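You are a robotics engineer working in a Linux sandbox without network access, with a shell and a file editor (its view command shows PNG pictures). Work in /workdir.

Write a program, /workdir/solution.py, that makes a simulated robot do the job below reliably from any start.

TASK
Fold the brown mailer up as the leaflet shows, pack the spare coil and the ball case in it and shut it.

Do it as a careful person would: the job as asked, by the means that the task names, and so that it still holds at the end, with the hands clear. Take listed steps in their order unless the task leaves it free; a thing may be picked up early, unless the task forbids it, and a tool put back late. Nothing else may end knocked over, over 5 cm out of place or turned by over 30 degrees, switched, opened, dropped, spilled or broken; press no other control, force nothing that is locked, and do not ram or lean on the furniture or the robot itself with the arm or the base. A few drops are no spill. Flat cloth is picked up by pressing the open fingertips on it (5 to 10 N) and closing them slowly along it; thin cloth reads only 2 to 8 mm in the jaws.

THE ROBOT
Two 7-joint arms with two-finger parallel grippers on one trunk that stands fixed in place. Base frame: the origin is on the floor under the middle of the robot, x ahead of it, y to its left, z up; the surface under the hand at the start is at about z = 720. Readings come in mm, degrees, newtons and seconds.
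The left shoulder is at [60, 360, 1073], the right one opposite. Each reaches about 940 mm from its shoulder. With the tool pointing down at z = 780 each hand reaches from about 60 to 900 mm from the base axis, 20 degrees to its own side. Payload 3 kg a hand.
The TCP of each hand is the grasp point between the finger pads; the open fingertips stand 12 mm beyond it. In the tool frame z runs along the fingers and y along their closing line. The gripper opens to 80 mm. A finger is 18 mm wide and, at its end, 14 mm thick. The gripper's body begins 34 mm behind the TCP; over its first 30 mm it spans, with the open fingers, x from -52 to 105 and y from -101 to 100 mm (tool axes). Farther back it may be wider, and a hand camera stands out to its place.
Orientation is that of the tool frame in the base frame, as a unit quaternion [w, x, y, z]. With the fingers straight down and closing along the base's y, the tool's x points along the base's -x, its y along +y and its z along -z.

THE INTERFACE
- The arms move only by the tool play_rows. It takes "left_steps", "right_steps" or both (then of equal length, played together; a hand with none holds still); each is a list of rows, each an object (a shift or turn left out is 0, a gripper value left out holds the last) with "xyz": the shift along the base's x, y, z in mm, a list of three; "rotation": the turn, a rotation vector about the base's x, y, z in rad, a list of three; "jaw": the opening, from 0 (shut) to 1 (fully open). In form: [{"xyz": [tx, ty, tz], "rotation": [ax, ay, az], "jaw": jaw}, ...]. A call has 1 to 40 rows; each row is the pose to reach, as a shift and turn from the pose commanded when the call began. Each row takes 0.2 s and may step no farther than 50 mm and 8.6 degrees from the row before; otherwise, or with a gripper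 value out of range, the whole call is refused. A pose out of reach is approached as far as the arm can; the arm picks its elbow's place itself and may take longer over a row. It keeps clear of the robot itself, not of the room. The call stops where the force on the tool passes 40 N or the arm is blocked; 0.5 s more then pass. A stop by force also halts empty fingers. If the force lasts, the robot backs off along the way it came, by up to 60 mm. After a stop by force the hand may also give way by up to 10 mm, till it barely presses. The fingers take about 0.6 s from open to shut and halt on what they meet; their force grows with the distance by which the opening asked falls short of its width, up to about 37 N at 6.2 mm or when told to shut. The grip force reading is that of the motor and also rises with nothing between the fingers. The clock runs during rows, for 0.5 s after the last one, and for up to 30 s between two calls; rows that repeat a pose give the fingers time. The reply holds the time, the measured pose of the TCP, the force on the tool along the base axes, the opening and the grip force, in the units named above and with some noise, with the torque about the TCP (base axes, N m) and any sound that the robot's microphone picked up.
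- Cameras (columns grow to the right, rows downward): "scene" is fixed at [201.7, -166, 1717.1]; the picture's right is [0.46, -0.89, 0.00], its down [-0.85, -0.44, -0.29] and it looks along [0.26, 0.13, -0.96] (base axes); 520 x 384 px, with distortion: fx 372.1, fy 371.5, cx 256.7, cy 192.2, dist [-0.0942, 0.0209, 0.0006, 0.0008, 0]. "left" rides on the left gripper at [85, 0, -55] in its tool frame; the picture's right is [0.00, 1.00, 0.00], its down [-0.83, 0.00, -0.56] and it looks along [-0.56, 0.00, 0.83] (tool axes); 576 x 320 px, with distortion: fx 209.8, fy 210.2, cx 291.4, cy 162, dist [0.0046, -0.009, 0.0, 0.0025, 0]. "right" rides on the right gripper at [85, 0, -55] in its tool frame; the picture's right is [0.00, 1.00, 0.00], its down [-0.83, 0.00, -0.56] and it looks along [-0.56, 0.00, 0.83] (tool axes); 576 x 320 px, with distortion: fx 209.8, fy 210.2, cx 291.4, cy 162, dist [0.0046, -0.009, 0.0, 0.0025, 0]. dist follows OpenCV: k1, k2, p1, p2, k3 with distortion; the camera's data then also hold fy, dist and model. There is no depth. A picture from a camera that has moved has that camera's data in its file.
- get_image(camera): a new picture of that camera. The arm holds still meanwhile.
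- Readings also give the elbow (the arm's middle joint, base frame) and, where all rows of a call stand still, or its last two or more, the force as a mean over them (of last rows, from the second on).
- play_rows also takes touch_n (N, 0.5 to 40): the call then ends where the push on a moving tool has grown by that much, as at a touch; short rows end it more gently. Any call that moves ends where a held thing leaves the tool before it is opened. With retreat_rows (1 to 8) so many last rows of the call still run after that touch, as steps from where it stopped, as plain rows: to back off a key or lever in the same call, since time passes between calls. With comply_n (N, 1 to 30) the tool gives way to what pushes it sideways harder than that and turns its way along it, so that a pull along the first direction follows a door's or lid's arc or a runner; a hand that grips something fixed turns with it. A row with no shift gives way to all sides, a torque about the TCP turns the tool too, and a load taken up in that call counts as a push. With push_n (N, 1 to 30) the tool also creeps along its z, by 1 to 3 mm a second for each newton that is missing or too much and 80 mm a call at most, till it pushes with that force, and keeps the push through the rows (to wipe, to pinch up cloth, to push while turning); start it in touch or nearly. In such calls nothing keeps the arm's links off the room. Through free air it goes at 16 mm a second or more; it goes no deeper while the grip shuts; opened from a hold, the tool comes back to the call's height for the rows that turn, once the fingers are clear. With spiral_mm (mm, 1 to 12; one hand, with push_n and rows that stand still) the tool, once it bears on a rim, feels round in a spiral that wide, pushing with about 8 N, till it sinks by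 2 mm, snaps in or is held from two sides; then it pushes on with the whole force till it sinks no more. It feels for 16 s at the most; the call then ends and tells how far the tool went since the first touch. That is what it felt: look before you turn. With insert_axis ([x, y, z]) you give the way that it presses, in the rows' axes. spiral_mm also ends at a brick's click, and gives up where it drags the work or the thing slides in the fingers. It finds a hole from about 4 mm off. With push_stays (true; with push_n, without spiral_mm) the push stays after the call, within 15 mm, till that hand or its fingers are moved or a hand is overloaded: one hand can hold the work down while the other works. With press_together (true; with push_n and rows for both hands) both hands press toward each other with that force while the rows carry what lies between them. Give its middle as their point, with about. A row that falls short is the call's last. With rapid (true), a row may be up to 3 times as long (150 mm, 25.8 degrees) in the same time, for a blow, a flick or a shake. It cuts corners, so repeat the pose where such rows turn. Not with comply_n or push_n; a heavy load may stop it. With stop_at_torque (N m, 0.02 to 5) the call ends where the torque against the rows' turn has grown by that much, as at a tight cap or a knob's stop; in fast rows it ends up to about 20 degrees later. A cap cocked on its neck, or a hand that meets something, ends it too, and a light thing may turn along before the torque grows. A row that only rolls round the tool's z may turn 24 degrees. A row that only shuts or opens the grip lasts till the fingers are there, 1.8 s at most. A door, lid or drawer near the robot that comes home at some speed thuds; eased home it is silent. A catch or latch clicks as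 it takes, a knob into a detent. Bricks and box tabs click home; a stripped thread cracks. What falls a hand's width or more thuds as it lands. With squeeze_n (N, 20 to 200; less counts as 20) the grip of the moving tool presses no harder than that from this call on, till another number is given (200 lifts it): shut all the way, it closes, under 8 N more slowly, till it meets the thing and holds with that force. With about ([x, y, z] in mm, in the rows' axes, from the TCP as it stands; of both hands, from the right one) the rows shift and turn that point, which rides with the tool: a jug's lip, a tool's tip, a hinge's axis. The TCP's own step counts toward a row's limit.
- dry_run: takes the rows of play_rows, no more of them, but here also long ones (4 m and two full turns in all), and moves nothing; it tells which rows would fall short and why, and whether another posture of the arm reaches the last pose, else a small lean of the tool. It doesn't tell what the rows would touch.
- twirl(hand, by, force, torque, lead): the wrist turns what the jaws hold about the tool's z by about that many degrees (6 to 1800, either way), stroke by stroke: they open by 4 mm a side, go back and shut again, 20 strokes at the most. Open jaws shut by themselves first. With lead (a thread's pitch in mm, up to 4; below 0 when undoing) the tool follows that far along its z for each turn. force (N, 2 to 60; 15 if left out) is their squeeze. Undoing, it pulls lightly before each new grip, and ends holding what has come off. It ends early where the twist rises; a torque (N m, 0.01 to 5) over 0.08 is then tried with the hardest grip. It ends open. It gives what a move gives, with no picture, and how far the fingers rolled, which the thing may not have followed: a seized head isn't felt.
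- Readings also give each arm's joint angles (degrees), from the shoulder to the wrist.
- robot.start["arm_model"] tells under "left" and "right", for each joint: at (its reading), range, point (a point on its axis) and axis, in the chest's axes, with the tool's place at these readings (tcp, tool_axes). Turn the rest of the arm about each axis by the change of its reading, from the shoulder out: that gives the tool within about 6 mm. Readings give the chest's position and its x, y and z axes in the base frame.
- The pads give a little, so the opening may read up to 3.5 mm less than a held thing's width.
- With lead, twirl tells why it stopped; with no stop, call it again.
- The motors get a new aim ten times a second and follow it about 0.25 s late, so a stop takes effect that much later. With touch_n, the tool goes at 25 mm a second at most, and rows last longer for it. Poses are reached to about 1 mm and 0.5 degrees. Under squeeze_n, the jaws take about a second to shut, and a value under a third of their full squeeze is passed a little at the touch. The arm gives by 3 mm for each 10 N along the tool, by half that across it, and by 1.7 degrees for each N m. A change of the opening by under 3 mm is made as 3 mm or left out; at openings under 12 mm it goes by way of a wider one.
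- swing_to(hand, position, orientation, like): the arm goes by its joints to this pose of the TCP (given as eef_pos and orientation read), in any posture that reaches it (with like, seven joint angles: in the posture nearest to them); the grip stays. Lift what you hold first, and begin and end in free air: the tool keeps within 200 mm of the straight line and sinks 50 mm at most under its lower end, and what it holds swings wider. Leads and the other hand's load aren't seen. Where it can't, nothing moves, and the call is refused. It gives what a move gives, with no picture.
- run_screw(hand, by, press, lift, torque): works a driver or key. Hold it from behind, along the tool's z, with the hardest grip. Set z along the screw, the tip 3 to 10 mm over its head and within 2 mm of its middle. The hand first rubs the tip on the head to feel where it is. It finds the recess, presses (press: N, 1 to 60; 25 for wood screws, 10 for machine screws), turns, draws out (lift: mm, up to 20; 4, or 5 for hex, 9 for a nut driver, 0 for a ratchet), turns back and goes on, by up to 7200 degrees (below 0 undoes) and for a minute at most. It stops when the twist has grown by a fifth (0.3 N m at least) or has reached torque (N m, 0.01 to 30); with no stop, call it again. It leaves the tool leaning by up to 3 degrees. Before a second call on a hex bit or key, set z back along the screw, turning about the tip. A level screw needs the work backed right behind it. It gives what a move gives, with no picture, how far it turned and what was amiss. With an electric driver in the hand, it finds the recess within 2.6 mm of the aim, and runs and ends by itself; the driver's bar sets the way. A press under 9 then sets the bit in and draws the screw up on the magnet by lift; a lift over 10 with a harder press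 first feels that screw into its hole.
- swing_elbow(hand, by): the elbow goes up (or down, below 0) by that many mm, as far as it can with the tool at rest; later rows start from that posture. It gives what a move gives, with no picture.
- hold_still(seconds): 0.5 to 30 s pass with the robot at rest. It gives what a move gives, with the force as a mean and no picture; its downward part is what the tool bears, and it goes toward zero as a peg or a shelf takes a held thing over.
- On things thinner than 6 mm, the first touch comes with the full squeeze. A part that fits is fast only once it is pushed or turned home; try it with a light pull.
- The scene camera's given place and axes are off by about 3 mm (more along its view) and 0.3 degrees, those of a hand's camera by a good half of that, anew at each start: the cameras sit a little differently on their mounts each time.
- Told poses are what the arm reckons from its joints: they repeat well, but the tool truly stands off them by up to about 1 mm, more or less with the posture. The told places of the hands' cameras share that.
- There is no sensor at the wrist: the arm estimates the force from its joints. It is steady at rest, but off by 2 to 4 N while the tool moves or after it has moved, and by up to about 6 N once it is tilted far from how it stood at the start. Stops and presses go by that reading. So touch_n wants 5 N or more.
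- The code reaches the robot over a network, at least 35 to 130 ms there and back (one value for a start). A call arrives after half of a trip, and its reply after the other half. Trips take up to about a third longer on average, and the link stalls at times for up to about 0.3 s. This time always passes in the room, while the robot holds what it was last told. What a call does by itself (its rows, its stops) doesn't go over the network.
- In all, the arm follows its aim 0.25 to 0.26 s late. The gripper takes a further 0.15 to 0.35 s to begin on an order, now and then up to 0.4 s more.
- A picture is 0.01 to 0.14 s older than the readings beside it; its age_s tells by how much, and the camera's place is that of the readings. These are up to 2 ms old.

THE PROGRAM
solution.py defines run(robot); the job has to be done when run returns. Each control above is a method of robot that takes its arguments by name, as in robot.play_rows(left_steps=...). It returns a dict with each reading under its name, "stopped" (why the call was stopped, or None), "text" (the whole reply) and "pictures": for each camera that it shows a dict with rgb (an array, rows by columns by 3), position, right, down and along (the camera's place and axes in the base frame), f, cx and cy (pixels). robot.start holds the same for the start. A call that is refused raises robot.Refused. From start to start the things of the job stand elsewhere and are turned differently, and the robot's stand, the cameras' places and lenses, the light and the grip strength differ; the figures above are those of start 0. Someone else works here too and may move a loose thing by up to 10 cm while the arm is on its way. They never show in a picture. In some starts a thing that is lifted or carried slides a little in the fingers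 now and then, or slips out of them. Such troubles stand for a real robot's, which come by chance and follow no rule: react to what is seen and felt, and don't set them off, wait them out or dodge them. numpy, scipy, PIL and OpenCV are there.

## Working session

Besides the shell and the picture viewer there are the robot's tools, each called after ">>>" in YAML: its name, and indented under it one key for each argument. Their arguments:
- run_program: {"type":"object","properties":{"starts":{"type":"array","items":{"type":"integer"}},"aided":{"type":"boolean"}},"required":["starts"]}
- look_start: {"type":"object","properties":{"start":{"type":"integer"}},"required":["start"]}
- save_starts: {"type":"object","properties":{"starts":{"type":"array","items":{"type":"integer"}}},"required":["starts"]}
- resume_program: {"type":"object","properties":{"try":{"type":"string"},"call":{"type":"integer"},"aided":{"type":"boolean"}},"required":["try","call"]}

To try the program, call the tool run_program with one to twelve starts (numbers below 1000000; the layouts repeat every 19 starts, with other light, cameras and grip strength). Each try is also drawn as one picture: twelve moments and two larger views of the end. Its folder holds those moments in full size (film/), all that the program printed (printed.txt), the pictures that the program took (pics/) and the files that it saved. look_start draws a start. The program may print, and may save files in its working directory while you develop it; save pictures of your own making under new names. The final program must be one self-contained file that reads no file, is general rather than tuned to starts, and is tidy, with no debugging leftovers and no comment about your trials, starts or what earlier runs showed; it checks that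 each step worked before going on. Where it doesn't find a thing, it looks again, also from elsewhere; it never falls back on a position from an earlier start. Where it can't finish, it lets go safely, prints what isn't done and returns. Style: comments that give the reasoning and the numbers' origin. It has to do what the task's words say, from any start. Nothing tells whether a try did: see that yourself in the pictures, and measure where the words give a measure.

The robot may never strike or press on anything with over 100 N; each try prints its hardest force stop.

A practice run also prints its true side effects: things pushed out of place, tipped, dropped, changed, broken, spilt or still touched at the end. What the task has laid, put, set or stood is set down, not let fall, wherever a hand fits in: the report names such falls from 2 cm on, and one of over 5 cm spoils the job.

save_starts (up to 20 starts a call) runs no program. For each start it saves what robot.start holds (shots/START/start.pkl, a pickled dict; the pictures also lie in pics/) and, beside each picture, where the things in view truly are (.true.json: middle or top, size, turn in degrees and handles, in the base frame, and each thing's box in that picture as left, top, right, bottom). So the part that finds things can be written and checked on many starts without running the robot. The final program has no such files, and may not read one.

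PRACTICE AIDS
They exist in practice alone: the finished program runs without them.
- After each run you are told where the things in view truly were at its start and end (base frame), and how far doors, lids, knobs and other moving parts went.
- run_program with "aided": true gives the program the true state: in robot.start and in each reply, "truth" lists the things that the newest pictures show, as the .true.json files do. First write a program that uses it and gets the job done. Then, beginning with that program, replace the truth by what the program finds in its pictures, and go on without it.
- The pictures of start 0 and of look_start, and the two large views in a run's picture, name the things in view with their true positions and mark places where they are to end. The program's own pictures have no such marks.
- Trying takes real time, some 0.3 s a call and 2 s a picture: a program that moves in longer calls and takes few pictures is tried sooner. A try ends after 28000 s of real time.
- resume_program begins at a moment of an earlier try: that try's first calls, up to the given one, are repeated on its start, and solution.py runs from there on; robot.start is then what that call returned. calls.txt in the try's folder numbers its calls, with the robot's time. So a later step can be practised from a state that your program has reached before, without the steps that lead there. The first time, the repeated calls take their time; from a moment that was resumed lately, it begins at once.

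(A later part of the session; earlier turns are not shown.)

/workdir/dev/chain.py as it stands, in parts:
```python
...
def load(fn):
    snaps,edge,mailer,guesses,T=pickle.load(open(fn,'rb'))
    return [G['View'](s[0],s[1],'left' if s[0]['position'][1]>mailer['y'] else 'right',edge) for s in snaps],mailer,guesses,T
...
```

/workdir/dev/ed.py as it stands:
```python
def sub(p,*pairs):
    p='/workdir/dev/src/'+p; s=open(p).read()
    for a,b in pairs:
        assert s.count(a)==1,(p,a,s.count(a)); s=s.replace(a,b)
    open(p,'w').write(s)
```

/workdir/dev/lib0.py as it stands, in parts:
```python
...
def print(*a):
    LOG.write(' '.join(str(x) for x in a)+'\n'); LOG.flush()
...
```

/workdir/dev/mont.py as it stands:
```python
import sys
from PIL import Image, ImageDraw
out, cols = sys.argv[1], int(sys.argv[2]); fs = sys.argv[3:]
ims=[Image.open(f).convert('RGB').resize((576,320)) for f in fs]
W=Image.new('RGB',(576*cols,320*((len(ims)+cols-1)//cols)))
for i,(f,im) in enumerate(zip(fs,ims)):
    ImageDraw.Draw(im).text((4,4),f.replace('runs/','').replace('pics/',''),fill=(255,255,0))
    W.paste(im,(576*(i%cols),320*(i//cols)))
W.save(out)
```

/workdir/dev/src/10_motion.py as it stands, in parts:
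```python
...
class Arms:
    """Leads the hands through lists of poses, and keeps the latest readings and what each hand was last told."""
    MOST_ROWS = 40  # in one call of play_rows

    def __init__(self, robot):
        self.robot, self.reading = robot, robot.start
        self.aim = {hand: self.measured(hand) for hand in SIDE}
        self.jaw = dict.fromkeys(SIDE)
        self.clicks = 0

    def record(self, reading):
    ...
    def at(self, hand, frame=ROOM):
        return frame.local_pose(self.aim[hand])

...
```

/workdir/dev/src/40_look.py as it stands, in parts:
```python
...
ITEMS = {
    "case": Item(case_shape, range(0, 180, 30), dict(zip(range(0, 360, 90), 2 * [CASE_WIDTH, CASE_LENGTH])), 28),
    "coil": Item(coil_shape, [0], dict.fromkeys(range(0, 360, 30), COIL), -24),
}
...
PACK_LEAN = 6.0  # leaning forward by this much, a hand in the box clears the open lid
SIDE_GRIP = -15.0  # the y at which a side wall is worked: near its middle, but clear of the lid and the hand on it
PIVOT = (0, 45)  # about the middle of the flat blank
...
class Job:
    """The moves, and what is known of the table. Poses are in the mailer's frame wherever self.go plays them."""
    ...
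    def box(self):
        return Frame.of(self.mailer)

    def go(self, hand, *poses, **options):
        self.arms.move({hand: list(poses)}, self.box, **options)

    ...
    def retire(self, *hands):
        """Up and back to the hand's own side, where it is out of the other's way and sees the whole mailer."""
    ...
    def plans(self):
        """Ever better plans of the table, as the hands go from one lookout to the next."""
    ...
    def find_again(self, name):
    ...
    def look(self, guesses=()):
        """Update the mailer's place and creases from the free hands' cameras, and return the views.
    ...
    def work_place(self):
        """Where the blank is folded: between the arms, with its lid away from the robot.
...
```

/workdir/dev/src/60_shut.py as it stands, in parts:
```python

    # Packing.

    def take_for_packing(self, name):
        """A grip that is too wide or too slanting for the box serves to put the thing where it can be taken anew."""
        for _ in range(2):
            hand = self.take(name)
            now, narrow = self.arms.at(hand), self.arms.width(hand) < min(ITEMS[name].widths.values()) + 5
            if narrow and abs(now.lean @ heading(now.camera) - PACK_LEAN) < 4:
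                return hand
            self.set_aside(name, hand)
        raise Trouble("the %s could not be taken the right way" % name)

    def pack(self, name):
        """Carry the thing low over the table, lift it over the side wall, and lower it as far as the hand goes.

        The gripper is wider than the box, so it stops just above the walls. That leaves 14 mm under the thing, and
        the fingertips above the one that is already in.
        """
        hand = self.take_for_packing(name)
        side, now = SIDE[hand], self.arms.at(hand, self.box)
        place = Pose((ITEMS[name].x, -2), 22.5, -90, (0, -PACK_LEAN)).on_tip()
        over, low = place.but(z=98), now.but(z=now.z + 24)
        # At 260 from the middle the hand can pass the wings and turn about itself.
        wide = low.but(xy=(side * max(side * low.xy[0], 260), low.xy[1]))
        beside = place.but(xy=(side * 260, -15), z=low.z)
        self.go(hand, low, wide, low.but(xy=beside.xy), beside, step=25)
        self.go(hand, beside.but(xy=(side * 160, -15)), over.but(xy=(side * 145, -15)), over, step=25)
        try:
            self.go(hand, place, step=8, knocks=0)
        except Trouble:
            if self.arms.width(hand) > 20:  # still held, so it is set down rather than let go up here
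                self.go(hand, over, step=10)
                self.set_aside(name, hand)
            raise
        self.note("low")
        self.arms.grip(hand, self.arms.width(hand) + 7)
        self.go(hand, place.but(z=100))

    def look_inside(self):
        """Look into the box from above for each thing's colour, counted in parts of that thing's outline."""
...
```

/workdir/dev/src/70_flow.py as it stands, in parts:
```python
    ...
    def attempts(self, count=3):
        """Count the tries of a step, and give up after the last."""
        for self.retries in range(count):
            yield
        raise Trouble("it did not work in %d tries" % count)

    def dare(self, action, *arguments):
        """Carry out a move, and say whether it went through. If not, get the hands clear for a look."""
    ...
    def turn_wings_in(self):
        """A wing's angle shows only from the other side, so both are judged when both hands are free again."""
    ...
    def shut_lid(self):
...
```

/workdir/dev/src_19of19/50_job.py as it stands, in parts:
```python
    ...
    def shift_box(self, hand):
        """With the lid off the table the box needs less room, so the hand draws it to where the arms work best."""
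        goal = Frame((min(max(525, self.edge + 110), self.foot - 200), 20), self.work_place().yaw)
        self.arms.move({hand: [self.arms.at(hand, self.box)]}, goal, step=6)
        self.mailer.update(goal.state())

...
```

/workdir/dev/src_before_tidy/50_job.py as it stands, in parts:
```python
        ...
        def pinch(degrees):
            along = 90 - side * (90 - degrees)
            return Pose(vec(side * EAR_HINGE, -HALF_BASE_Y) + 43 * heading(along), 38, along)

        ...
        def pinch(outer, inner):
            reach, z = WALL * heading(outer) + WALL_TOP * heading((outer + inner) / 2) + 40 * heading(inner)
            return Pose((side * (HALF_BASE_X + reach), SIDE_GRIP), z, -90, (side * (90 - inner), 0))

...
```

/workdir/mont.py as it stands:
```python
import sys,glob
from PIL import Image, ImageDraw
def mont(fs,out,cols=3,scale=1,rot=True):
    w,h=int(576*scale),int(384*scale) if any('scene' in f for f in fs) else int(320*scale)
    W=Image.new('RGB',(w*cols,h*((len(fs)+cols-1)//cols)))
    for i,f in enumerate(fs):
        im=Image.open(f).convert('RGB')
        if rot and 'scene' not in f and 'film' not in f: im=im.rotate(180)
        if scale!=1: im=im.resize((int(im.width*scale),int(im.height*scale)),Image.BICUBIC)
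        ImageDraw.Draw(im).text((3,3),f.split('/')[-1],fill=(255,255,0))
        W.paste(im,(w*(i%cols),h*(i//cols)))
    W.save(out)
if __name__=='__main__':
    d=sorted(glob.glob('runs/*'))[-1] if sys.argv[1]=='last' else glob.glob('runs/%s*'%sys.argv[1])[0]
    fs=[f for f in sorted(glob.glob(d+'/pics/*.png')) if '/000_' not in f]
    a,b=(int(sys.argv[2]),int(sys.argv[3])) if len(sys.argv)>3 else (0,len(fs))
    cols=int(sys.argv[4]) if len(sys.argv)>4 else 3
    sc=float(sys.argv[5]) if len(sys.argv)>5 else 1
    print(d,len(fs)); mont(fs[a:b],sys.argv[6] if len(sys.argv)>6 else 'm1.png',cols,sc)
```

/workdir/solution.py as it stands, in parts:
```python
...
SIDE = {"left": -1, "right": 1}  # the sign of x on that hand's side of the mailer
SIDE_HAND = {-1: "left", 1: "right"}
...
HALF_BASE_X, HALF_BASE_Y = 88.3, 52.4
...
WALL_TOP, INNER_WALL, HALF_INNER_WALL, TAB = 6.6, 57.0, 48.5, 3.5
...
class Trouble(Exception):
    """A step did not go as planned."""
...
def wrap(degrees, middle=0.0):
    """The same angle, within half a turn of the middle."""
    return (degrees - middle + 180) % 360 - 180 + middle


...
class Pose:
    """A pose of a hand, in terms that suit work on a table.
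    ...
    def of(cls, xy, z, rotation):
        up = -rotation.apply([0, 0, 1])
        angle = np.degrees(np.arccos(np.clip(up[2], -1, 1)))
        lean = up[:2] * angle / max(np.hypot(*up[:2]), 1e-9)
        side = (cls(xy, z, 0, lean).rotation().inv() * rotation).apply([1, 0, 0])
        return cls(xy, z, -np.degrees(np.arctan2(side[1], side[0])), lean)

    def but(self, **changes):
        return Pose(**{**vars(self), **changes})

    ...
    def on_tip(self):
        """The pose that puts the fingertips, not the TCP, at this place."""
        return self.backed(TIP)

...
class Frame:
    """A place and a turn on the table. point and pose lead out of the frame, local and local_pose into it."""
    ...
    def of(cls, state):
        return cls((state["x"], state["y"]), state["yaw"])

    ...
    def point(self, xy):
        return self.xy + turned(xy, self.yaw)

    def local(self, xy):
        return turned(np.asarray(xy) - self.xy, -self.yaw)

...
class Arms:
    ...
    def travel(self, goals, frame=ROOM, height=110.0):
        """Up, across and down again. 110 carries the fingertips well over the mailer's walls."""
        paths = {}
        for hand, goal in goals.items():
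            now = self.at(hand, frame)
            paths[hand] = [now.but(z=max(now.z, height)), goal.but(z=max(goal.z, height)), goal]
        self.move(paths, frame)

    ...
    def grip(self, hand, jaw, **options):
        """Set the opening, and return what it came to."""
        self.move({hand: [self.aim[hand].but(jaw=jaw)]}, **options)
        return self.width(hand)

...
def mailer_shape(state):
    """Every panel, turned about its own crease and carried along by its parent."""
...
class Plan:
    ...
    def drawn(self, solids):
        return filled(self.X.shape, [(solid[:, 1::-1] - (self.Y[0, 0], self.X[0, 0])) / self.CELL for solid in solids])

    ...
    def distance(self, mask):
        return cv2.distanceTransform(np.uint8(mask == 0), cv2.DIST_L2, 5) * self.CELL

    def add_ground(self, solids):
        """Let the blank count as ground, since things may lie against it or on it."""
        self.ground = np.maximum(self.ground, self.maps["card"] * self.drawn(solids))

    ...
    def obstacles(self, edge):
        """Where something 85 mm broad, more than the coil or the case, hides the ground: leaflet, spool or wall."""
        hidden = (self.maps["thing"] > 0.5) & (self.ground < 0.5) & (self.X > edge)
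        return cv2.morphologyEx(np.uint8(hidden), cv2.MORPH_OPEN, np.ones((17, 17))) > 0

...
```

```bash
cd /workdir; R=runs/092_start205; ls $R/film; ls $R/pics/*.png | sed 's/.*\///' | tail -32 | tr '\n' ' '; echo; awk '$1>=340' $R/calls.txt | tr '\n' ';' | sed 's/play_rows/p/g; s/ s / /g'
```

```text
00_0s.png
01_37s.png
02_73s.png
03_96s.png
04_139s.png
05_199s.png
06_294s.png
07_421s.png
08_578s.png
09_676s.png
10_792s.png
11_906s.png
323_left.png 333_left.png 334_right.png 339_right.png 381_right.png 391_left.png 392_right.png 394_left.png 406_left.png 407_right.png 410_left.png 415_right.png 426_left.png 427_right.png 429_left.png 434_left.png 435_right.png 437_left.png 438_right.png 441_right.png 450_right.png 463_left.png 464_right.png 466_left.png 467_right.png 469_left.png 475_left.png 476_right.png 478_left.png 479_right.png 481_right.png 490_right.png 
340 722.5 p;341 722.6 get_image;342 722.7 get_image;343 725.2 p;344 725.3 get_image;345 726.9 p;346 728.1 p;347 730.4 p;348 733.4 p;349 736.4 p;350 738.6 p;351 740.1 p;352 741.1 p;353 743.3 p;354 745.4 swing_to;355 746.6 p;356 746.7 get_image;357 746.8 get_image;358 750.0 p;359 750.2 get_image;360 752.7 p;361 754.2 swing_to;362 755.0 p;363 758.2 p;364 758.4 get_image;365 759.8 p;366 761.0 p;367 763.3 p;368 765.5 p;369 767.9 p;370 770.5 p;371 772.5 p;372 774.0 swing_to;373 775.2 p;374 776.0 p;375 776.1 get_image;376 776.3 get_image;377 779.5 p;378 779.6 get_image;379 781.8 p;380 783.4 swing_to;381 784.2 p;382 785.8 p;383 785.9 get_image;384 786.0 get_image;385 788.4 p;386 788.5 get_image;387 788.6 get_image;388 791.5 p;389 791.6 get_image;390 793.9 p;391 795.1 p;392 797.1 p;393 800.4 p;394 801.4 p;395 802.6 p;396 804.0 p;397 807.4 p;398 807.5 get_image;399 809.0 p;400 810.2 p;401 812.4 p;402 814.4 p;403 817.4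 p;404 819.6 p;405 820.8 p;406 821.9 p;407 823.4 swing_to;408 825.4 p;409 827.0 swing_to;410 828.2 p;411 828.3 get_image;412 828.4 get_image;413 829.6 p;414 829.8 get_image;415 829.9 get_image;416 832.1 p;417 832.2 get_image;418 834.5 p;419 836.0 swing_to;420 836.9 p;421 840.3 p;422 840.4 get_image;423 840.5 get_image;424 842.9 p;425 843.0 get_image;426 843.1 get_image;427 846.6 p;428 846.8 get_image;429 849.0 p;430 850.3 p;431 852.1 p;432 856.3 p;433 857.3 p;434 858.5 p;435 859.9 p;436 863.3 p;437 863.4 get_image;438 864.9 p;439 866.1 p;440 868.1 p;441 876.8 p;442 881.8 p;443 890.4 p;444 893.5 p;445 895.8 p;446 897.8 p;447 898.8 p;448 902.0 swing_to;449 904.2 p;450 906.1 p;
```

View /workdir/runs/092_start205/film.png

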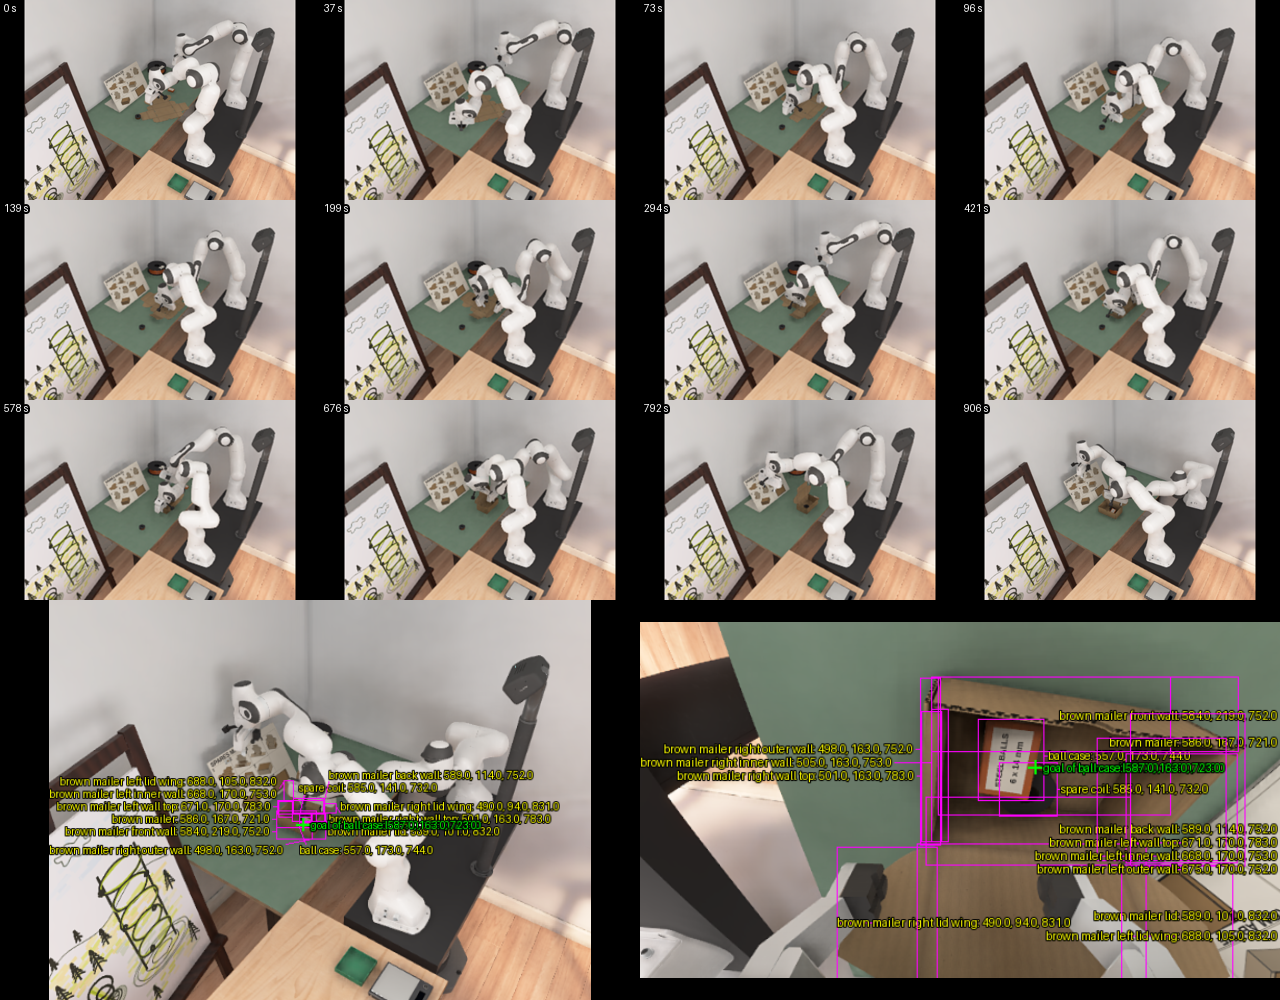

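```bash
cd /workdir; P=runs/092_start205/pics; python3 dev/mont.py /tmp/m2.png 3 $P/410_left.png $P/415_right.png $P/427_right.png $P/429_left.png $P/441_right.png $P/450_right.png $P/464_right.png $P/467_right.png $P/469_left.png $P/479_right.png $P/481_right.png $P/490_right.png; python3 -c "
from PIL import Image
im=Image.open('/tmp/m2.png'); im.resize((im.width*5//6,im.height*5//6)).save('/tmp/m2.png')
import json
for n in ['415_right','441_right','450_right','481_right','490_right']:
    c=json.load(open('$P/'+n+'.json')); print(n,c['position'],c['down'])"
```

```text
415_right [406.3, -334.4, 908.1] [0.7567, 0.106, 0.6452]
441_right [559.4, -196.5, 920.7] [-0.4057, 0.6448, 0.6478]
450_right [405.6, -310.9, 908.1] [0.7611, -0.062, 0.6457]
481_right [446.9, -84.7, 908.2] [0.3798, 0.6621, 0.6461]
490_right [405.9, -323.5, 908.5] [0.7648, 0.0278, 0.6437]
```

View /tmp/m2.png

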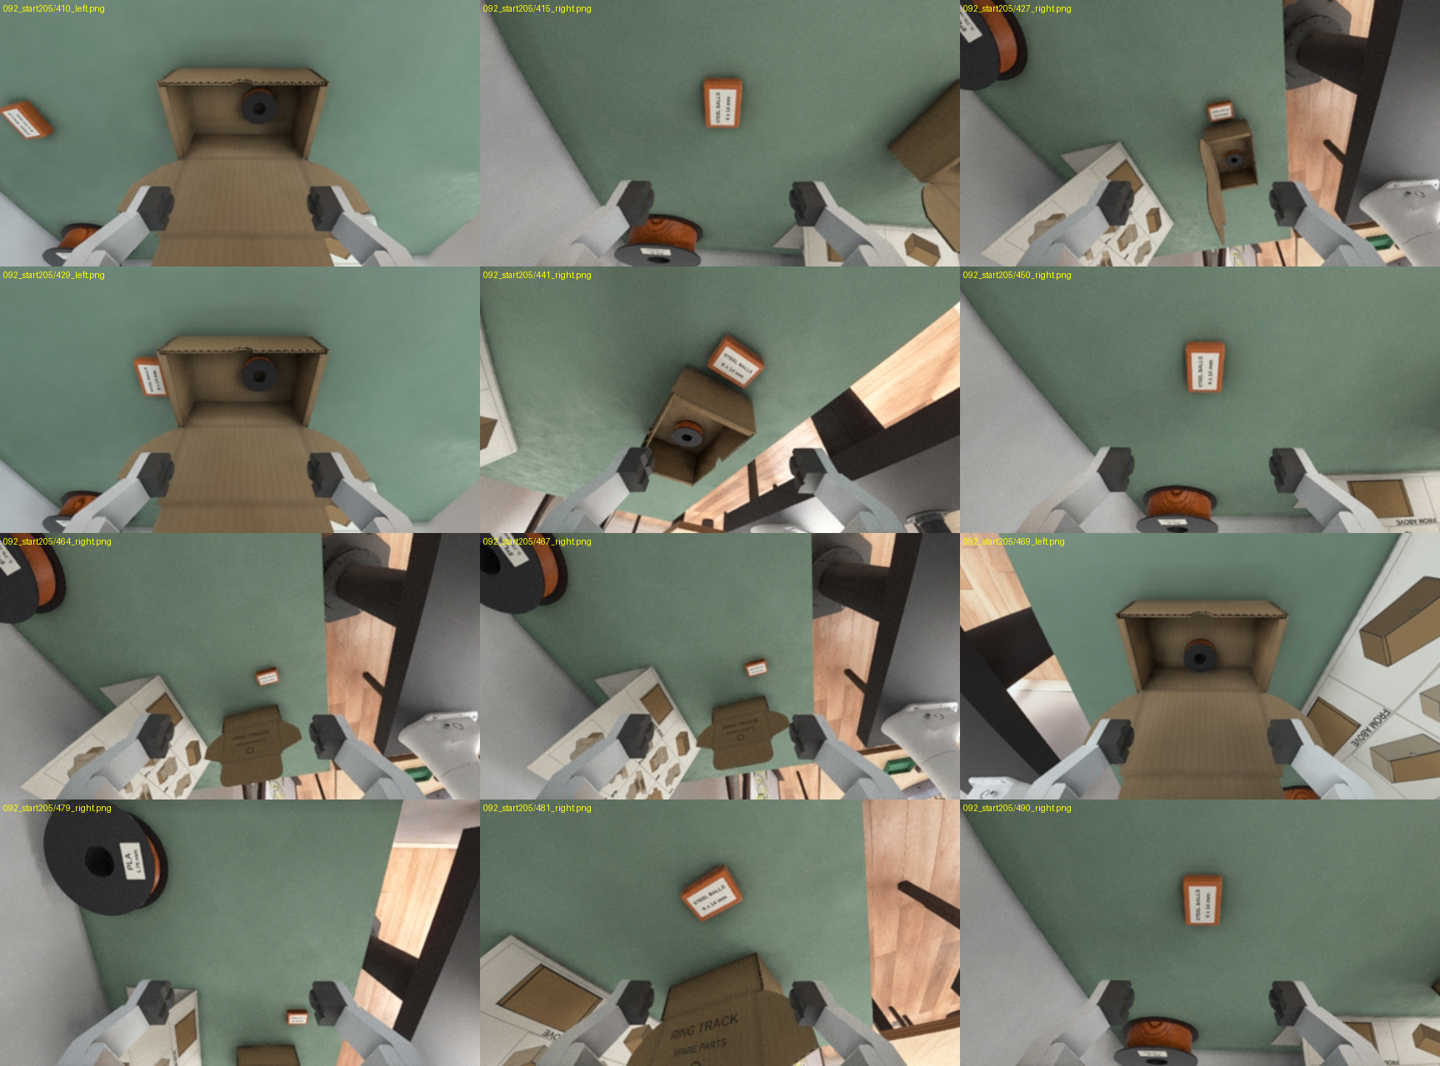

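```bash
cd /workdir; grep -n "shift_box" -r dev/src | cut -c1-120; grep -n -A22 "def put_in" dev/src/70_flow.py; grep -n -A8 "def take(self" dev/src/40_look.py; grep -n -B1 -A3 "standing = " dev/src/*.py | cut -c1-170; ls runs/088_start31/ runs/082_start30 | head -30 | tr '\n' ' '; grep -n "def run" -A32 dev/hook.py | cut -c1-200
```

```text
dev/src/50_job.py:173:    def shift_box(self, hand):
dev/src/50_job.py:195:        self.shift_box("left")
118:    def put_in(self, name):
119-        """A thing adds about two thirds of its outline to the colour seen in the box.
120-
121-        Only such a gain counts, as the coil's copper winding has the colour of the case.
122-        """
123-        before = self.inside[name]
124-        self.hold_lid(None)
125-        for _ in self.attempts(4):
126-            self.dare(self.pack, name)
127-            self.retire()
128-            self.look()
129-            self.look_inside()
130-            if self.inside[name] > before + 0.25:
131-                return
132-            self.find_again(name)
133-
134-    def turn_wings_in(self):
135-        """A wing's angle shows only from the other side, so both are judged when both hands are free again."""
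136-        angles, enough = (92, 75, 55, 30, 0), 82  # a wing that is less far in would land on the side wall
137-        for _ in self.attempts():
138-            for hand, side in SIDE.items():
139-                if self.mailer[hand + " wing"] < enough:
140-                    self.hold_lid(OTHER[hand], 30, 198)  # high and near the middle, clear of the wings
160:    def take(self, name):
161-        """Look at the thing from close above, since it may have been moved, and grip it. Returns the hand."""
162-        item, spread = ITEMS[name], {"x": 10, "y": 10, "yaw": 20}
163-        for _ in range(4):
164-            hand = "left" if self.items[name]["y"] > self.box.xy[1] else "right"
165-            hover = self.grasp_pose(hand, name)[0].backed(125).but(jaw=80)
166-            # From a lookout, the way stays above the raised lid, whose flap ends at 218.
167-            self.arms.travel({hand: hover}, height=250 if self.arms.at(hand).z > 250 else hover.z)
168-            view = View(*self.arms.snapshot(hand), self.edge)
dev/src/40_look.py-140-        gripper = prism(((-54, -105), (40, -105), (112, -30), (112, 30), (40, 105), (-54, 105)), 0, 0)
dev/src/40_look.py:141:        standing = [solid for solid in mailer_shape(self.mailer) if solid[:, 2].max() > TABLE + 45]
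dev/src/40_look.py-142-        tall = self.obstacles | self.plan.drawn(standing)
dev/src/40_look.py-143-        # An upright hand is good for 760 mm from its shoulder, and for 4 mm more with each degree that it leans back.
dev/src/40_look.py-144-        home = SHOULDER[hand] - frame.xy
runs/082_start30: calls.txt film film.png item_008.pkl item_368.pkl item_389.pkl log.txt look_021.pkl look_033.pkl look_045.pkl look_065.pkl look_080.pkl look_101.pkl look_133.pkl look_161.pkl look_189.pkl look_208.pkl look_227.pkl look_247.pkl look_260.pkl look_301.pkl look_311.pkl look_317.pkl look_356.pkl look_366.pkl look_382.pkl look_403.pkl look_414.pkl look_434.pkl 74:def run(robot):
75-    p = Proxy(robot, CALL); job = Job(p)
76-    if STATE:
77-        st = pickle.loads(zlib.decompress(STATE))
78-        job.arms.aim = {h: Pose(**v) for h, v in st.pop('aim').items()}; job.arms.jaw = st.pop('jaw'); vars(job).update(st)
79-        if job.plan is not None: pl = Plan.__new__(Plan); pl.ground = job.plan; job.plan = pl
80-    try:
81-        for stage in [x for s in STAGES for x in (range(*[int(v) for v in s.split(':')]) if s[0].isdigit() else [s])]:
82-            if isinstance(stage, int): job.steps()[stage][1]()
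83-            else: exec(stage, globals(), {'job': job, 'p': p})
84-            st = {k: v for k, v in vars(job).items() if k not in ('arms', 'shots')}
85-            st['plan'] = job.plan and (job.plan.ground > .5); st['jaw'] = job.arms.jaw; st['aim'] = {h: vars(v) for h, v in job.arms.aim.items()}
86-            open('state_%d.pkl' % p.n, 'wb').write(zlib.compress(pickle.dumps(st))); log('== call', p.n, 'after', stage)
87-    except Trouble as e:
88-        log('TROUBLE', e); job.note('trouble', ('scene', 'left', 'right'))
89-    except Exception:
90-        import traceback; log(''.join(traceback.format_exc().splitlines(True)[-7:]))
91-    finally:
92-        pickle.dump(p.rec, open('rec.pkl', 'wb'))
93-def brief(job, h, tag=''):
94-    a, b = job.arms.measured(h, job.box), job.arms.at(h, job.box); r = job.arms.reading; F = np.array(r[h + '_wrist_force'])
95-    log(job.arms.robot.n, tag, 'cmd', np.r_[b.xy, b.z], 'is', np.r_[a.xy, a.z], 'F', np.r_[turned(F[:2], -job.box.yaw), F[2]], 'w', r[h + '_gripper_width'], 'T', np.array(r[h + '_torque']).round(2)
```

```bash
cd /workdir; python3 - <<'E'
import sys; sys.path.insert(0,'dev')
from ed import sub
sub('50_job.py',('''    def shift_box(self, hand):
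        """With the lid off the table the box needs less room, so the hand draws it to where the arms work best."""
        goal = Frame((min(max(525, self.edge + 110), self.foot - 200), 20), self.work_place().yaw)
''','''    def box_place(self):
        """With the lid off the table the box needs less room, so it can stand nearer to where the arms work best."""
        return Frame((min(max(525, self.edge + 110), self.foot - 200), 20), self.work_place().yaw)

    def draw_box(self, hand, goal):
        """Draw the box along the table with the hand that holds it."""
'''),('self.shift_box("left")','self.draw_box("left", self.box_place())'))
sub('40_look.py',('''        for _ in range(4):
            hand = "left" if self.items''','''        for _ in range(4):
            if self.laid_out and abs(self.box.local(Frame.of(self.items[name]).xy)[0]) < HAND_ROOM - 25:
                raise Trouble("the %s lies too near the box for the gripper" % name)
            hand = "left" if self.items'''),
('''SIDE_GRIP = ''','''HAND_ROOM = 260.0  # so far from the box's middle a hand clears the wings, which end at 130, however it turns
SIDE_GRIP = '''))
sub('60_shut.py',('''    # Packing.

''','''    # Packing.

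    def move_box(self, goal):
        """Pinch the side wall that leads the way, and draw the open box to the goal."""
        side = 1 if self.box.local(goal.xy)[0] > 0 else -1
        hand = SIDE_HAND[side]
        astride = Pose((side * (HALF_BASE_X - WALL_TOP / 2), SIDE_GRIP), 42, -90, (0, -PACK_LEAN), jaw=40).on_tip()
        self.arms.travel({hand: astride.but(z=110)}, self.box, height=250)
        self.go(hand, astride, step=15, knocks=0)
        self.arms.pinch(hand, 20)
        self.draw_box(hand, goal)
        self.arms.grip(hand, 40)
        self.retire()

'''),('''        # At 260 from the middle the hand can pass the wings and turn about itself.
        wide = low.but(xy=(side * max(side * low.xy[0], 260), low.xy[1]))
        beside = place.but(xy=(side * 260, -15), z=low.z)
''','''        wide = low.but(xy=(side * max(side * low.xy[0], HAND_ROOM), low.xy[1]))
        beside = place.but(xy=(side * HAND_ROOM, -15), z=low.z)
'''))
sub('70_flow.py',('''    def put_in(self, name):
''','''    def stand_box(self, aside=0.0):
        """See that the open box stands at its place, or so far aside of that along its own x."""
        place = self.box_place()
        goal = Frame(place.point((aside, 0)), place.yaw)
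        for _ in self.attempts(4):
            if np.linalg.norm(goal.xy - self.box.xy) < 25 and abs(wrap(goal.yaw - self.box.yaw)) < 8:
                return
            self.dare(self.move_box, goal)
            self.look()

    def make_room(self, name):
        """Draw the box away from a thing that has come to lie close beside it, by 160 if it touches the wall."""
        xy = Frame.of(self.items[name]).xy
        side = np.sign(self.box.local(xy)[0])
        self.stand_box(-side * np.clip(HAND_ROOM + 20 - side * self.box_place().local(xy)[0], 0, 160))

    def put_in(self, name):
'''),('''        for _ in self.attempts(4):
            self.dare(self.pack, name)
''','''        for _ in self.attempts(5):
            self.make_room(name)
            self.dare(self.pack, name)
'''),('''            if self.inside[name] > before + 0.25:
                return
''','''            if self.inside[name] > before + 0.25:
                self.stand_box()
                return
'''))
E
python3 build.py final; awk 'length>120' solution.py
cat > dev/midway.py <<'E'

# ---- test harness: begin with the folded, open box
def run(robot):
    job = Job(robot)
    job.mailer = dict(x=510, y=25, yaw=-92, **{"front wall": 90, "back wall": 90, "lid": 0, "tuck flap": 0})
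    for h in SIDE:
        job.mailer.update({h + " front ear": 90, h + " back ear": 90, h + " wing": 0, h + " outer wall": 90, h + " wall top": 88, h + " inner wall": 91})
    job.mailer.update(BOX)
    plan, _ = next(job.plans())
    plan.add_ground(mailer_shape(job.mailer))
    job.plan, job.obstacles = plan, plan.obstacles(job.edge) & (plan.distance(plan.drawn(mailer_shape(job.mailer))) > 150)
    job.foot = FOOT; job.laid_out = True
    job.retire(); job.look()
    def say(tag): print(tag, round(job.arms.reading["clock"]), {k: round(job.mailer[k]) for k in ("x", "y", "yaw")}, {n: (job.box.local(Frame.of(s).xy).round().tolist(), round(s["yaw"])) for n, s in job.items.items()}, {k: round(float(v), 2) for k, v in job.inside.items()})
    for f in ("move_box", "pack", "find_again", "look_inside"):
        def wrapped(*a, f=f, g=getattr(job, f)):
            try: return g(*a)
            finally: say(f)
        setattr(job, f, wrapped)
    job.look_inside()
    try: exec(TEST, globals(), {"job": job, "robot": robot})
    except Trouble as t: print("GAVE UP", t)
    say("end")
E
cat > dev/mid.sh <<'E'
# mid.sh BOXDICT FOOT TESTFILE
python3 build.py final; cat dev/midway.py >> solution.py
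python3 - "$1" "$2" "$3" >> solution.py <<'P'
import sys; print("BOX=%s\nFOOT=%s\nTEST=%r"%(sys.argv[1],sys.argv[2],open(sys.argv[3]).read()))
P
E
cat > /tmp/t1.py <<'E'
job.find_again("case"); job.put_in("case"); job.turn_wings_in(); job.shut_lid()
E
sh dev/mid.sh '{}' 900 /tmp/t1.py
```

```text
(no output)
```

>>> resume_program:
  try: "092_start205"
  call: 374

```text
start 205: the program ran to its end; ended at 1047 s after 139 calls; force stops 0; side effects: none; picture: runs/093_start205/film.png
truly, at the start (base frame, mm): brown mailer middle [491.0, 86.0, 721.0], turned -125.0 degrees; spare coil middle [633.0, 281.0, 729.0], turned -51.0 degrees; brown mailer inside top [494.0, 84.0, 723.0], turned -125.0 degrees; ball case middle [600.0, -195.0, 729.0], turned -172.0 degrees; brown mailer left front ear middle [487.0, 222.0, 721.0], turned to -0.0 degrees (shut 90.0, open 0.0); brown mailer left outer wall middle [560.0, 183.0, 721.0], turned to -0.0 degrees (shut 90.0, open 0.0); brown mailer left wall top middle [579.0, 211.0, 721.0], turned to 0.0 degrees (shut 90.0, open 0.0); brown mailer left inner wall middle [599.0, 238.0, 721.0], turned to 0.0 degrees (shut 90.0, open 0.0); brown mailer front wall middle [423.0, 134.0, 721.0], turned to 0.0 degrees (shut 90.0, open 0.0); brown mailer left back ear middle [620.0, 127.0, 721.0], turned to 0.0 degrees (shut 90.0, open 0.0); brown mailer right lid wing middle [568.0, -90.0, 721.0], turned to 0.0 degrees (shut 90.0, open 0.0); brown mailer back wall middle [559.0, 38.0, 721.0], turned to -0.0 degrees (shut 90.0, open 0.0); brown mailer right front ear middle [362.0, 45.0, 721.0], turned to -0.0 degrees (shut 90.0, open 0.0); brown mailer right back ear middle [495.0, -49.0, 721.0], turned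 to 0.0 degrees (shut 90.0, open 0.0); brown mailer right outer wall middle [422.0, -11.0, 721.0], turned to -0.0 degrees (shut 90.0, open 0.0); brown mailer left lid wing middle [683.0, 72.0, 721.0], turned to 0.0 degrees (shut 90.0, open 0.0)
truly, at the end (base frame, mm): brown mailer left wall top middle [531.0, 106.0, 783.0], turned to 87.6 degrees (shut 90.0, open 0.0); brown mailer right wall top middle [526.0, -65.0, 783.0], turned to 87.5 degrees (shut 90.0, open 0.0); brown mailer left outer wall middle [531.0, 109.0, 752.0], turned to 89.5 degrees (shut 90.0, open 0.0); brown mailer left lid wing middle [532.0, 97.0, 758.0], turned to 91.4 degrees (shut 90.0, open 0.0); brown mailer right outer wall middle [525.0, -68.0, 752.0], turned to 89.5 degrees (shut 90.0, open 0.0); brown mailer right lid wing middle [527.0, -56.0, 758.0], turned to 91.5 degrees (shut 90.0, open 0.0); brown mailer left inner wall middle [531.0, 102.0, 753.0], turned to 91.7 degrees (shut 90.0, open 0.0); brown mailer right inner wall middle [526.0, -61.0, 753.0], turned to 91.8 degrees (shut 90.0, open 0.0); brown mailer lid middle [529.0, 20.0, 780.0], turned to 91.5 degrees (shut 90.0, open 0.0); brown mailer front wall middle [475.0, 22.0, 752.0], turned to 89.3 degrees (shut 90.0, open 0.0); brown mailer back wall middle [580.0, 19.0, 752.0], turned to 91.1 degrees (shut 90.0, open 0.0)
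truly, parts that move: brown mailer left front ear turns from 90 (shut) to 0 (open) degrees: -0 at the start, -35.7 to 142.8 on the way, 89.5 at the end; brown mailer left outer wall turns from 90 (shut) to 0 (open) degrees: -0 at the start, -1.1 to 90.5 on the way, 89.5 at the end; brown mailer left wall top turns from 90 (shut) to 0 (open) degrees: 0 at the start, -0.5 to 90.5 on the way, 87.6 at the end; brown mailer left inner wall turns from 90 (shut) to 0 (open) degrees: 0 at the start, 0 to 128.7 on the way, 91.7 at the end; brown mailer front wall turns from 90 (shut) to 0 (open) degrees: 0 at the start, 0 to 148.8 on the way, 89.3 at the end; brown mailer left back ear turns from 90 (shut) to 0 (open) degrees: 0 at the start, 0 to 145.6 on the way, 89.5 at the end; brown mailer right lid wing turns from 90 (shut) to 0 (open) degrees: 0 at the start, 0 to 154.5 on the way, 91.5 at the end; brown mailer back wall turns from 90 (shut) to 0 (open) degrees: -0 at the start, -0 to 91.3 on the way, 91.1 at the end
look_inside 793 {'x': 504, 'y': 20, 'yaw': -92} {} {'case': 0.1, 'coil': 0.73}
find_again 797 {'x': 504, 'y': 20, 'yaw': -92} {'case': ([125.0, 6.0], 150)} {'case': 0.1, 'coil': 0.73}
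move_box 819 {'x': 530, 'y': 174, 'yaw': -92} {'case': ([280.0, -16.0], 150)} {'case': 0.1, 'coil': 0.73}
pack 842 {'x': 531, 'y': 173, 'yaw': -92} {'case': ([282.0, -21.0], 0)} {'case': 0.1, 'coil': 0.73}
look_inside 856 {'x': 531, 'y': 174, 'yaw': -92} {'case': ([282.0, -22.0], 0)} {'case': 0.85, 'coil': 0.72}
move_box 878 {'x': 525, 'y': 20, 'yaw': -92} {'case': ([129.0, -22.0], 0)} {'case': 0.85, 'coil': 0.72}
end 1047 {'x': 529, 'y': 20, 'yaw': -92} {'case': ([128.0, -27.0], 0)} {'case': 0.85, 'coil': 0.72}
```

```bash
cd /workdir; cat > dev/drop.txt <<'E'
real = job.pack
def dropping(name, job=job, real=real, todo=dict(DROPS)):
    if name not in todo: return real(name)
    x = todo.pop(name)
    hand = job.take_for_packing(name)
    side, now = SIDE[hand], job.arms.at(hand, job.box)
    place = Pose((ITEMS[name].x, -2), 22.5, -90, (0, -PACK_LEAN)).on_tip()
    over, low = place.but(z=98), now.but(z=now.z + 24)
    beside = place.but(xy=(side * 260, -15), z=low.z)
    job.go(hand, low, low.but(xy=beside.xy), beside, step=25)
    job.go(hand, beside.but(xy=(side * 160, -15)), over.but(xy=(side * 145, -15)), over.but(xy=(side * x, -10)), step=25)
    job.arms.grip(hand, 80)
    raise Trouble("test drop")
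job.pack = dropping
for n in ITEMS: job.find_again(n)
job.put_in("coil"); job.put_in("case"); job.turn_wings_in(); job.shut_lid()
E
sed 's/DROPS/coil=108, case=100/' dev/drop.txt > /tmp/t1.py; sh dev/mid.sh '{}' 900 /tmp/t1.py
```

```text
(no output)
```

>>> resume_program:
  try: "092_start205"
  call: 340

```text
start 205: the program ran to its end; ended at 791 s after 61 calls; force stops 0; side effects: sp coil was dropped, not set down; spare coil was let fall 6 cm into its place; picture: runs/094_start205/film.png
truly, at the start (base frame, mm): brown mailer middle [491.0, 86.0, 721.0], turned -125.0 degrees; spare coil middle [633.0, 281.0, 729.0], turned -51.0 degrees; brown mailer inside top [494.0, 84.0, 723.0], turned -125.0 degrees; ball case middle [600.0, -195.0, 729.0], turned -172.0 degrees; brown mailer left front ear middle [487.0, 222.0, 721.0], turned to -0.0 degrees (shut 90.0, open 0.0); brown mailer left outer wall middle [560.0, 183.0, 721.0], turned to -0.0 degrees (shut 90.0, open 0.0); brown mailer left wall top middle [579.0, 211.0, 721.0], turned to 0.0 degrees (shut 90.0, open 0.0); brown mailer left inner wall middle [599.0, 238.0, 721.0], turned to 0.0 degrees (shut 90.0, open 0.0); brown mailer front wall middle [423.0, 134.0, 721.0], turned to 0.0 degrees (shut 90.0, open 0.0); brown mailer left back ear middle [620.0, 127.0, 721.0], turned to 0.0 degrees (shut 90.0, open 0.0); brown mailer right lid wing middle [568.0, -90.0, 721.0], turned to 0.0 degrees (shut 90.0, open 0.0); brown mailer back wall middle [559.0, 38.0, 721.0], turned to -0.0 degrees (shut 90.0, open 0.0); brown mailer right front ear middle [362.0, 45.0, 721.0], turned to -0.0 degrees (shut 90.0, open 0.0); brown mailer right back ear middle [495.0, -49.0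, 721.0], turned to 0.0 degrees (shut 90.0, open 0.0); brown mailer right outer wall middle [422.0, -11.0, 721.0], turned to -0.0 degrees (shut 90.0, open 0.0); brown mailer left lid wing middle [683.0, 72.0, 721.0], turned to 0.0 degrees (shut 90.0, open 0.0)
truly, at the end (base frame, mm): brown mailer middle [504.0, 20.0, 721.0], turned -92.0 degrees; spare coil middle [496.0, 125.0, 745.0], turned -2.0 degrees; brown mailer inside top [508.0, 19.0, 723.0], turned -92.0 degrees; ball case middle [513.0, -320.0, 729.0], turned -172.0 degrees; brown mailer tuck flap middle [557.0, 18.0, 911.0], turned to 0.9 degrees (shut 90.0, open 0.0); brown mailer left lid wing middle [559.0, 117.0, 834.0], turned to 0.4 degrees (shut 90.0, open 0.0); brown mailer right lid wing middle [553.0, -81.0, 834.0], turned to 0.2 degrees (shut 90.0, open 0.0); brown mailer lid middle [556.0, 18.0, 833.0], turned to -1.1 degrees (shut 90.0, open 0.0); brown mailer left wall top middle [507.0, 105.0, 783.0], turned to 89.2 degrees (shut 90.0, open 0.0); brown mailer right wall top middle [501.0, -66.0, 783.0], turned to 89.2 degrees (shut 90.0, open 0.0); brown mailer left outer wall middle [507.0, 108.0, 752.0], turned to 89.5 degrees (shut 90.0, open 0.0); brown mailer left inner wall middle [506.0, 101.0, 753.0], turned to 90.2 degrees (shut 90.0, open 0.0); brown mailer right outer wall middle [501.0, -69.0, 752.0], turned to 89.5 degrees (shut 90.0, open 0.0); brown mailer right inner wall middle [501.0, -62.0, 753.0], turned to 90.1 degrees (shut 90.0, open 0.0); brown mailer back wall middle [556.0, 18.0, 752.0], turned to 90.4 degrees (shut 90.0, open 0.0); brown mailer front wall middle [451.0, 21.0, 752.0], turned to 89.5 degrees (shut 90.0, open 0.0)
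truly, parts that move: brown mailer left front ear turns from 90 (shut) to 0 (open) degrees: -0 at the start, -35.7 to 142.8 on the way, 89.4 at the end; brown mailer left outer wall turns from 90 (shut) to 0 (open) degrees: -0 at the start, -1.1 to 90.5 on the way, 89.5 at the end; brown mailer left wall top turns from 90 (shut) to 0 (open) degrees: 0 at the start, -0.5 to 90.5 on the way, 89.2 at the end; brown mailer left inner wall turns from 90 (shut) to 0 (open) degrees: 0 at the start, 0 to 128.7 on the way, 90.2 at the end; brown mailer front wall turns from 90 (shut) to 0 (open) degrees: 0 at the start, 0 to 148.8 on the way, 89.5 at the end; brown mailer left back ear turns from 90 (shut) to 0 (open) degrees: 0 at the start, 0 to 145.6 on the way, 89.5 at the end; brown mailer right lid wing turns from 90 (shut) to 0 (open) degrees: 0 at the start, 0 to 0.3 on the way, 0.2 at the end; brown mailer back wall turns from 90 (shut) to 0 (open) degrees: -0 at the start, -0 to 90.9 on the way, 90.4 at the end
look_inside 739 {'x': 503, 'y': 20, 'yaw': -92} {} {'case': 0.0, 'coil': 0.0}
find_again 744 {'x': 503, 'y': 20, 'yaw': -92} {'case': ([339.0, 19.0], 0)} {'case': 0.0, 'coil': 0.0}
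find_again 749 {'x': 503, 'y': 20, 'yaw': -92} {'case': ([339.0, 19.0], 0), 'coil': ([-341.0, 14.0], 0)} {'case': 0.0, 'coil': 0.0}
Trouble: test drop.
look_inside 781 {'x': 503, 'y': 19, 'yaw': -92} {'case': ([338.0, 19.0], 0), 'coil': ([-341.0, 13.0], 14)} {'case': 0.0, 'coil': 0.0}
find_again 790 {'x': 503, 'y': 19, 'yaw': -92} {'case': ([338.0, 19.0], 0), 'coil': ([-341.0, 13.0], 14)} {'case': 0.0, 'coil': 0.0}
GAVE UP the coil was not found
end 790 {'x': 503, 'y': 19, 'yaw': -92} {'case': ([338.0, 19.0], 0), 'coil': ([-341.0, 13.0], 14)} {'case': 0.0, 'coil': 0.0}
```

```bash
cd /workdir; python3 - <<'E'
import sys; sys.path.insert(0,'dev')
from ed import sub
sub('70_flow.py',('''    def make_room(self, name):
        """Draw the box away from a thing that has come to lie close beside it, by 160 if it touches the wall."""
        xy = Frame.of(self.items[name]).xy
        side = np.sign(self.box.local(xy)[0])
        self.stand_box(-side * np.clip(HAND_ROOM + 20 - side * self.box_place().local(xy)[0], 0, 160))
''','''    def make_room(self, name, least=0):
        """Draw the box away from a thing that has come to lie close beside it, by 180 if it touches the wall."""
        xy = Frame.of(self.items[name]).xy
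        side = np.sign(self.box.local(xy)[0])
        self.stand_box(-side * np.clip(HAND_ROOM + 20 - side * self.box_place().local(xy)[0], least, 180))
'''),('''                self.stand_box()
                return
            self.find_again(name)
''','''                self.stand_box()
                return
            try:
                self.find_again(name)
            except Trouble:  # it may lean on the wall, and then it falls flat as that is drawn away
                self.make_room(name, 180)
                self.find_again(name)
'''))
E
sh dev/mid.sh '{}' 900 /tmp/t1.py
```

```text
(no output)
```

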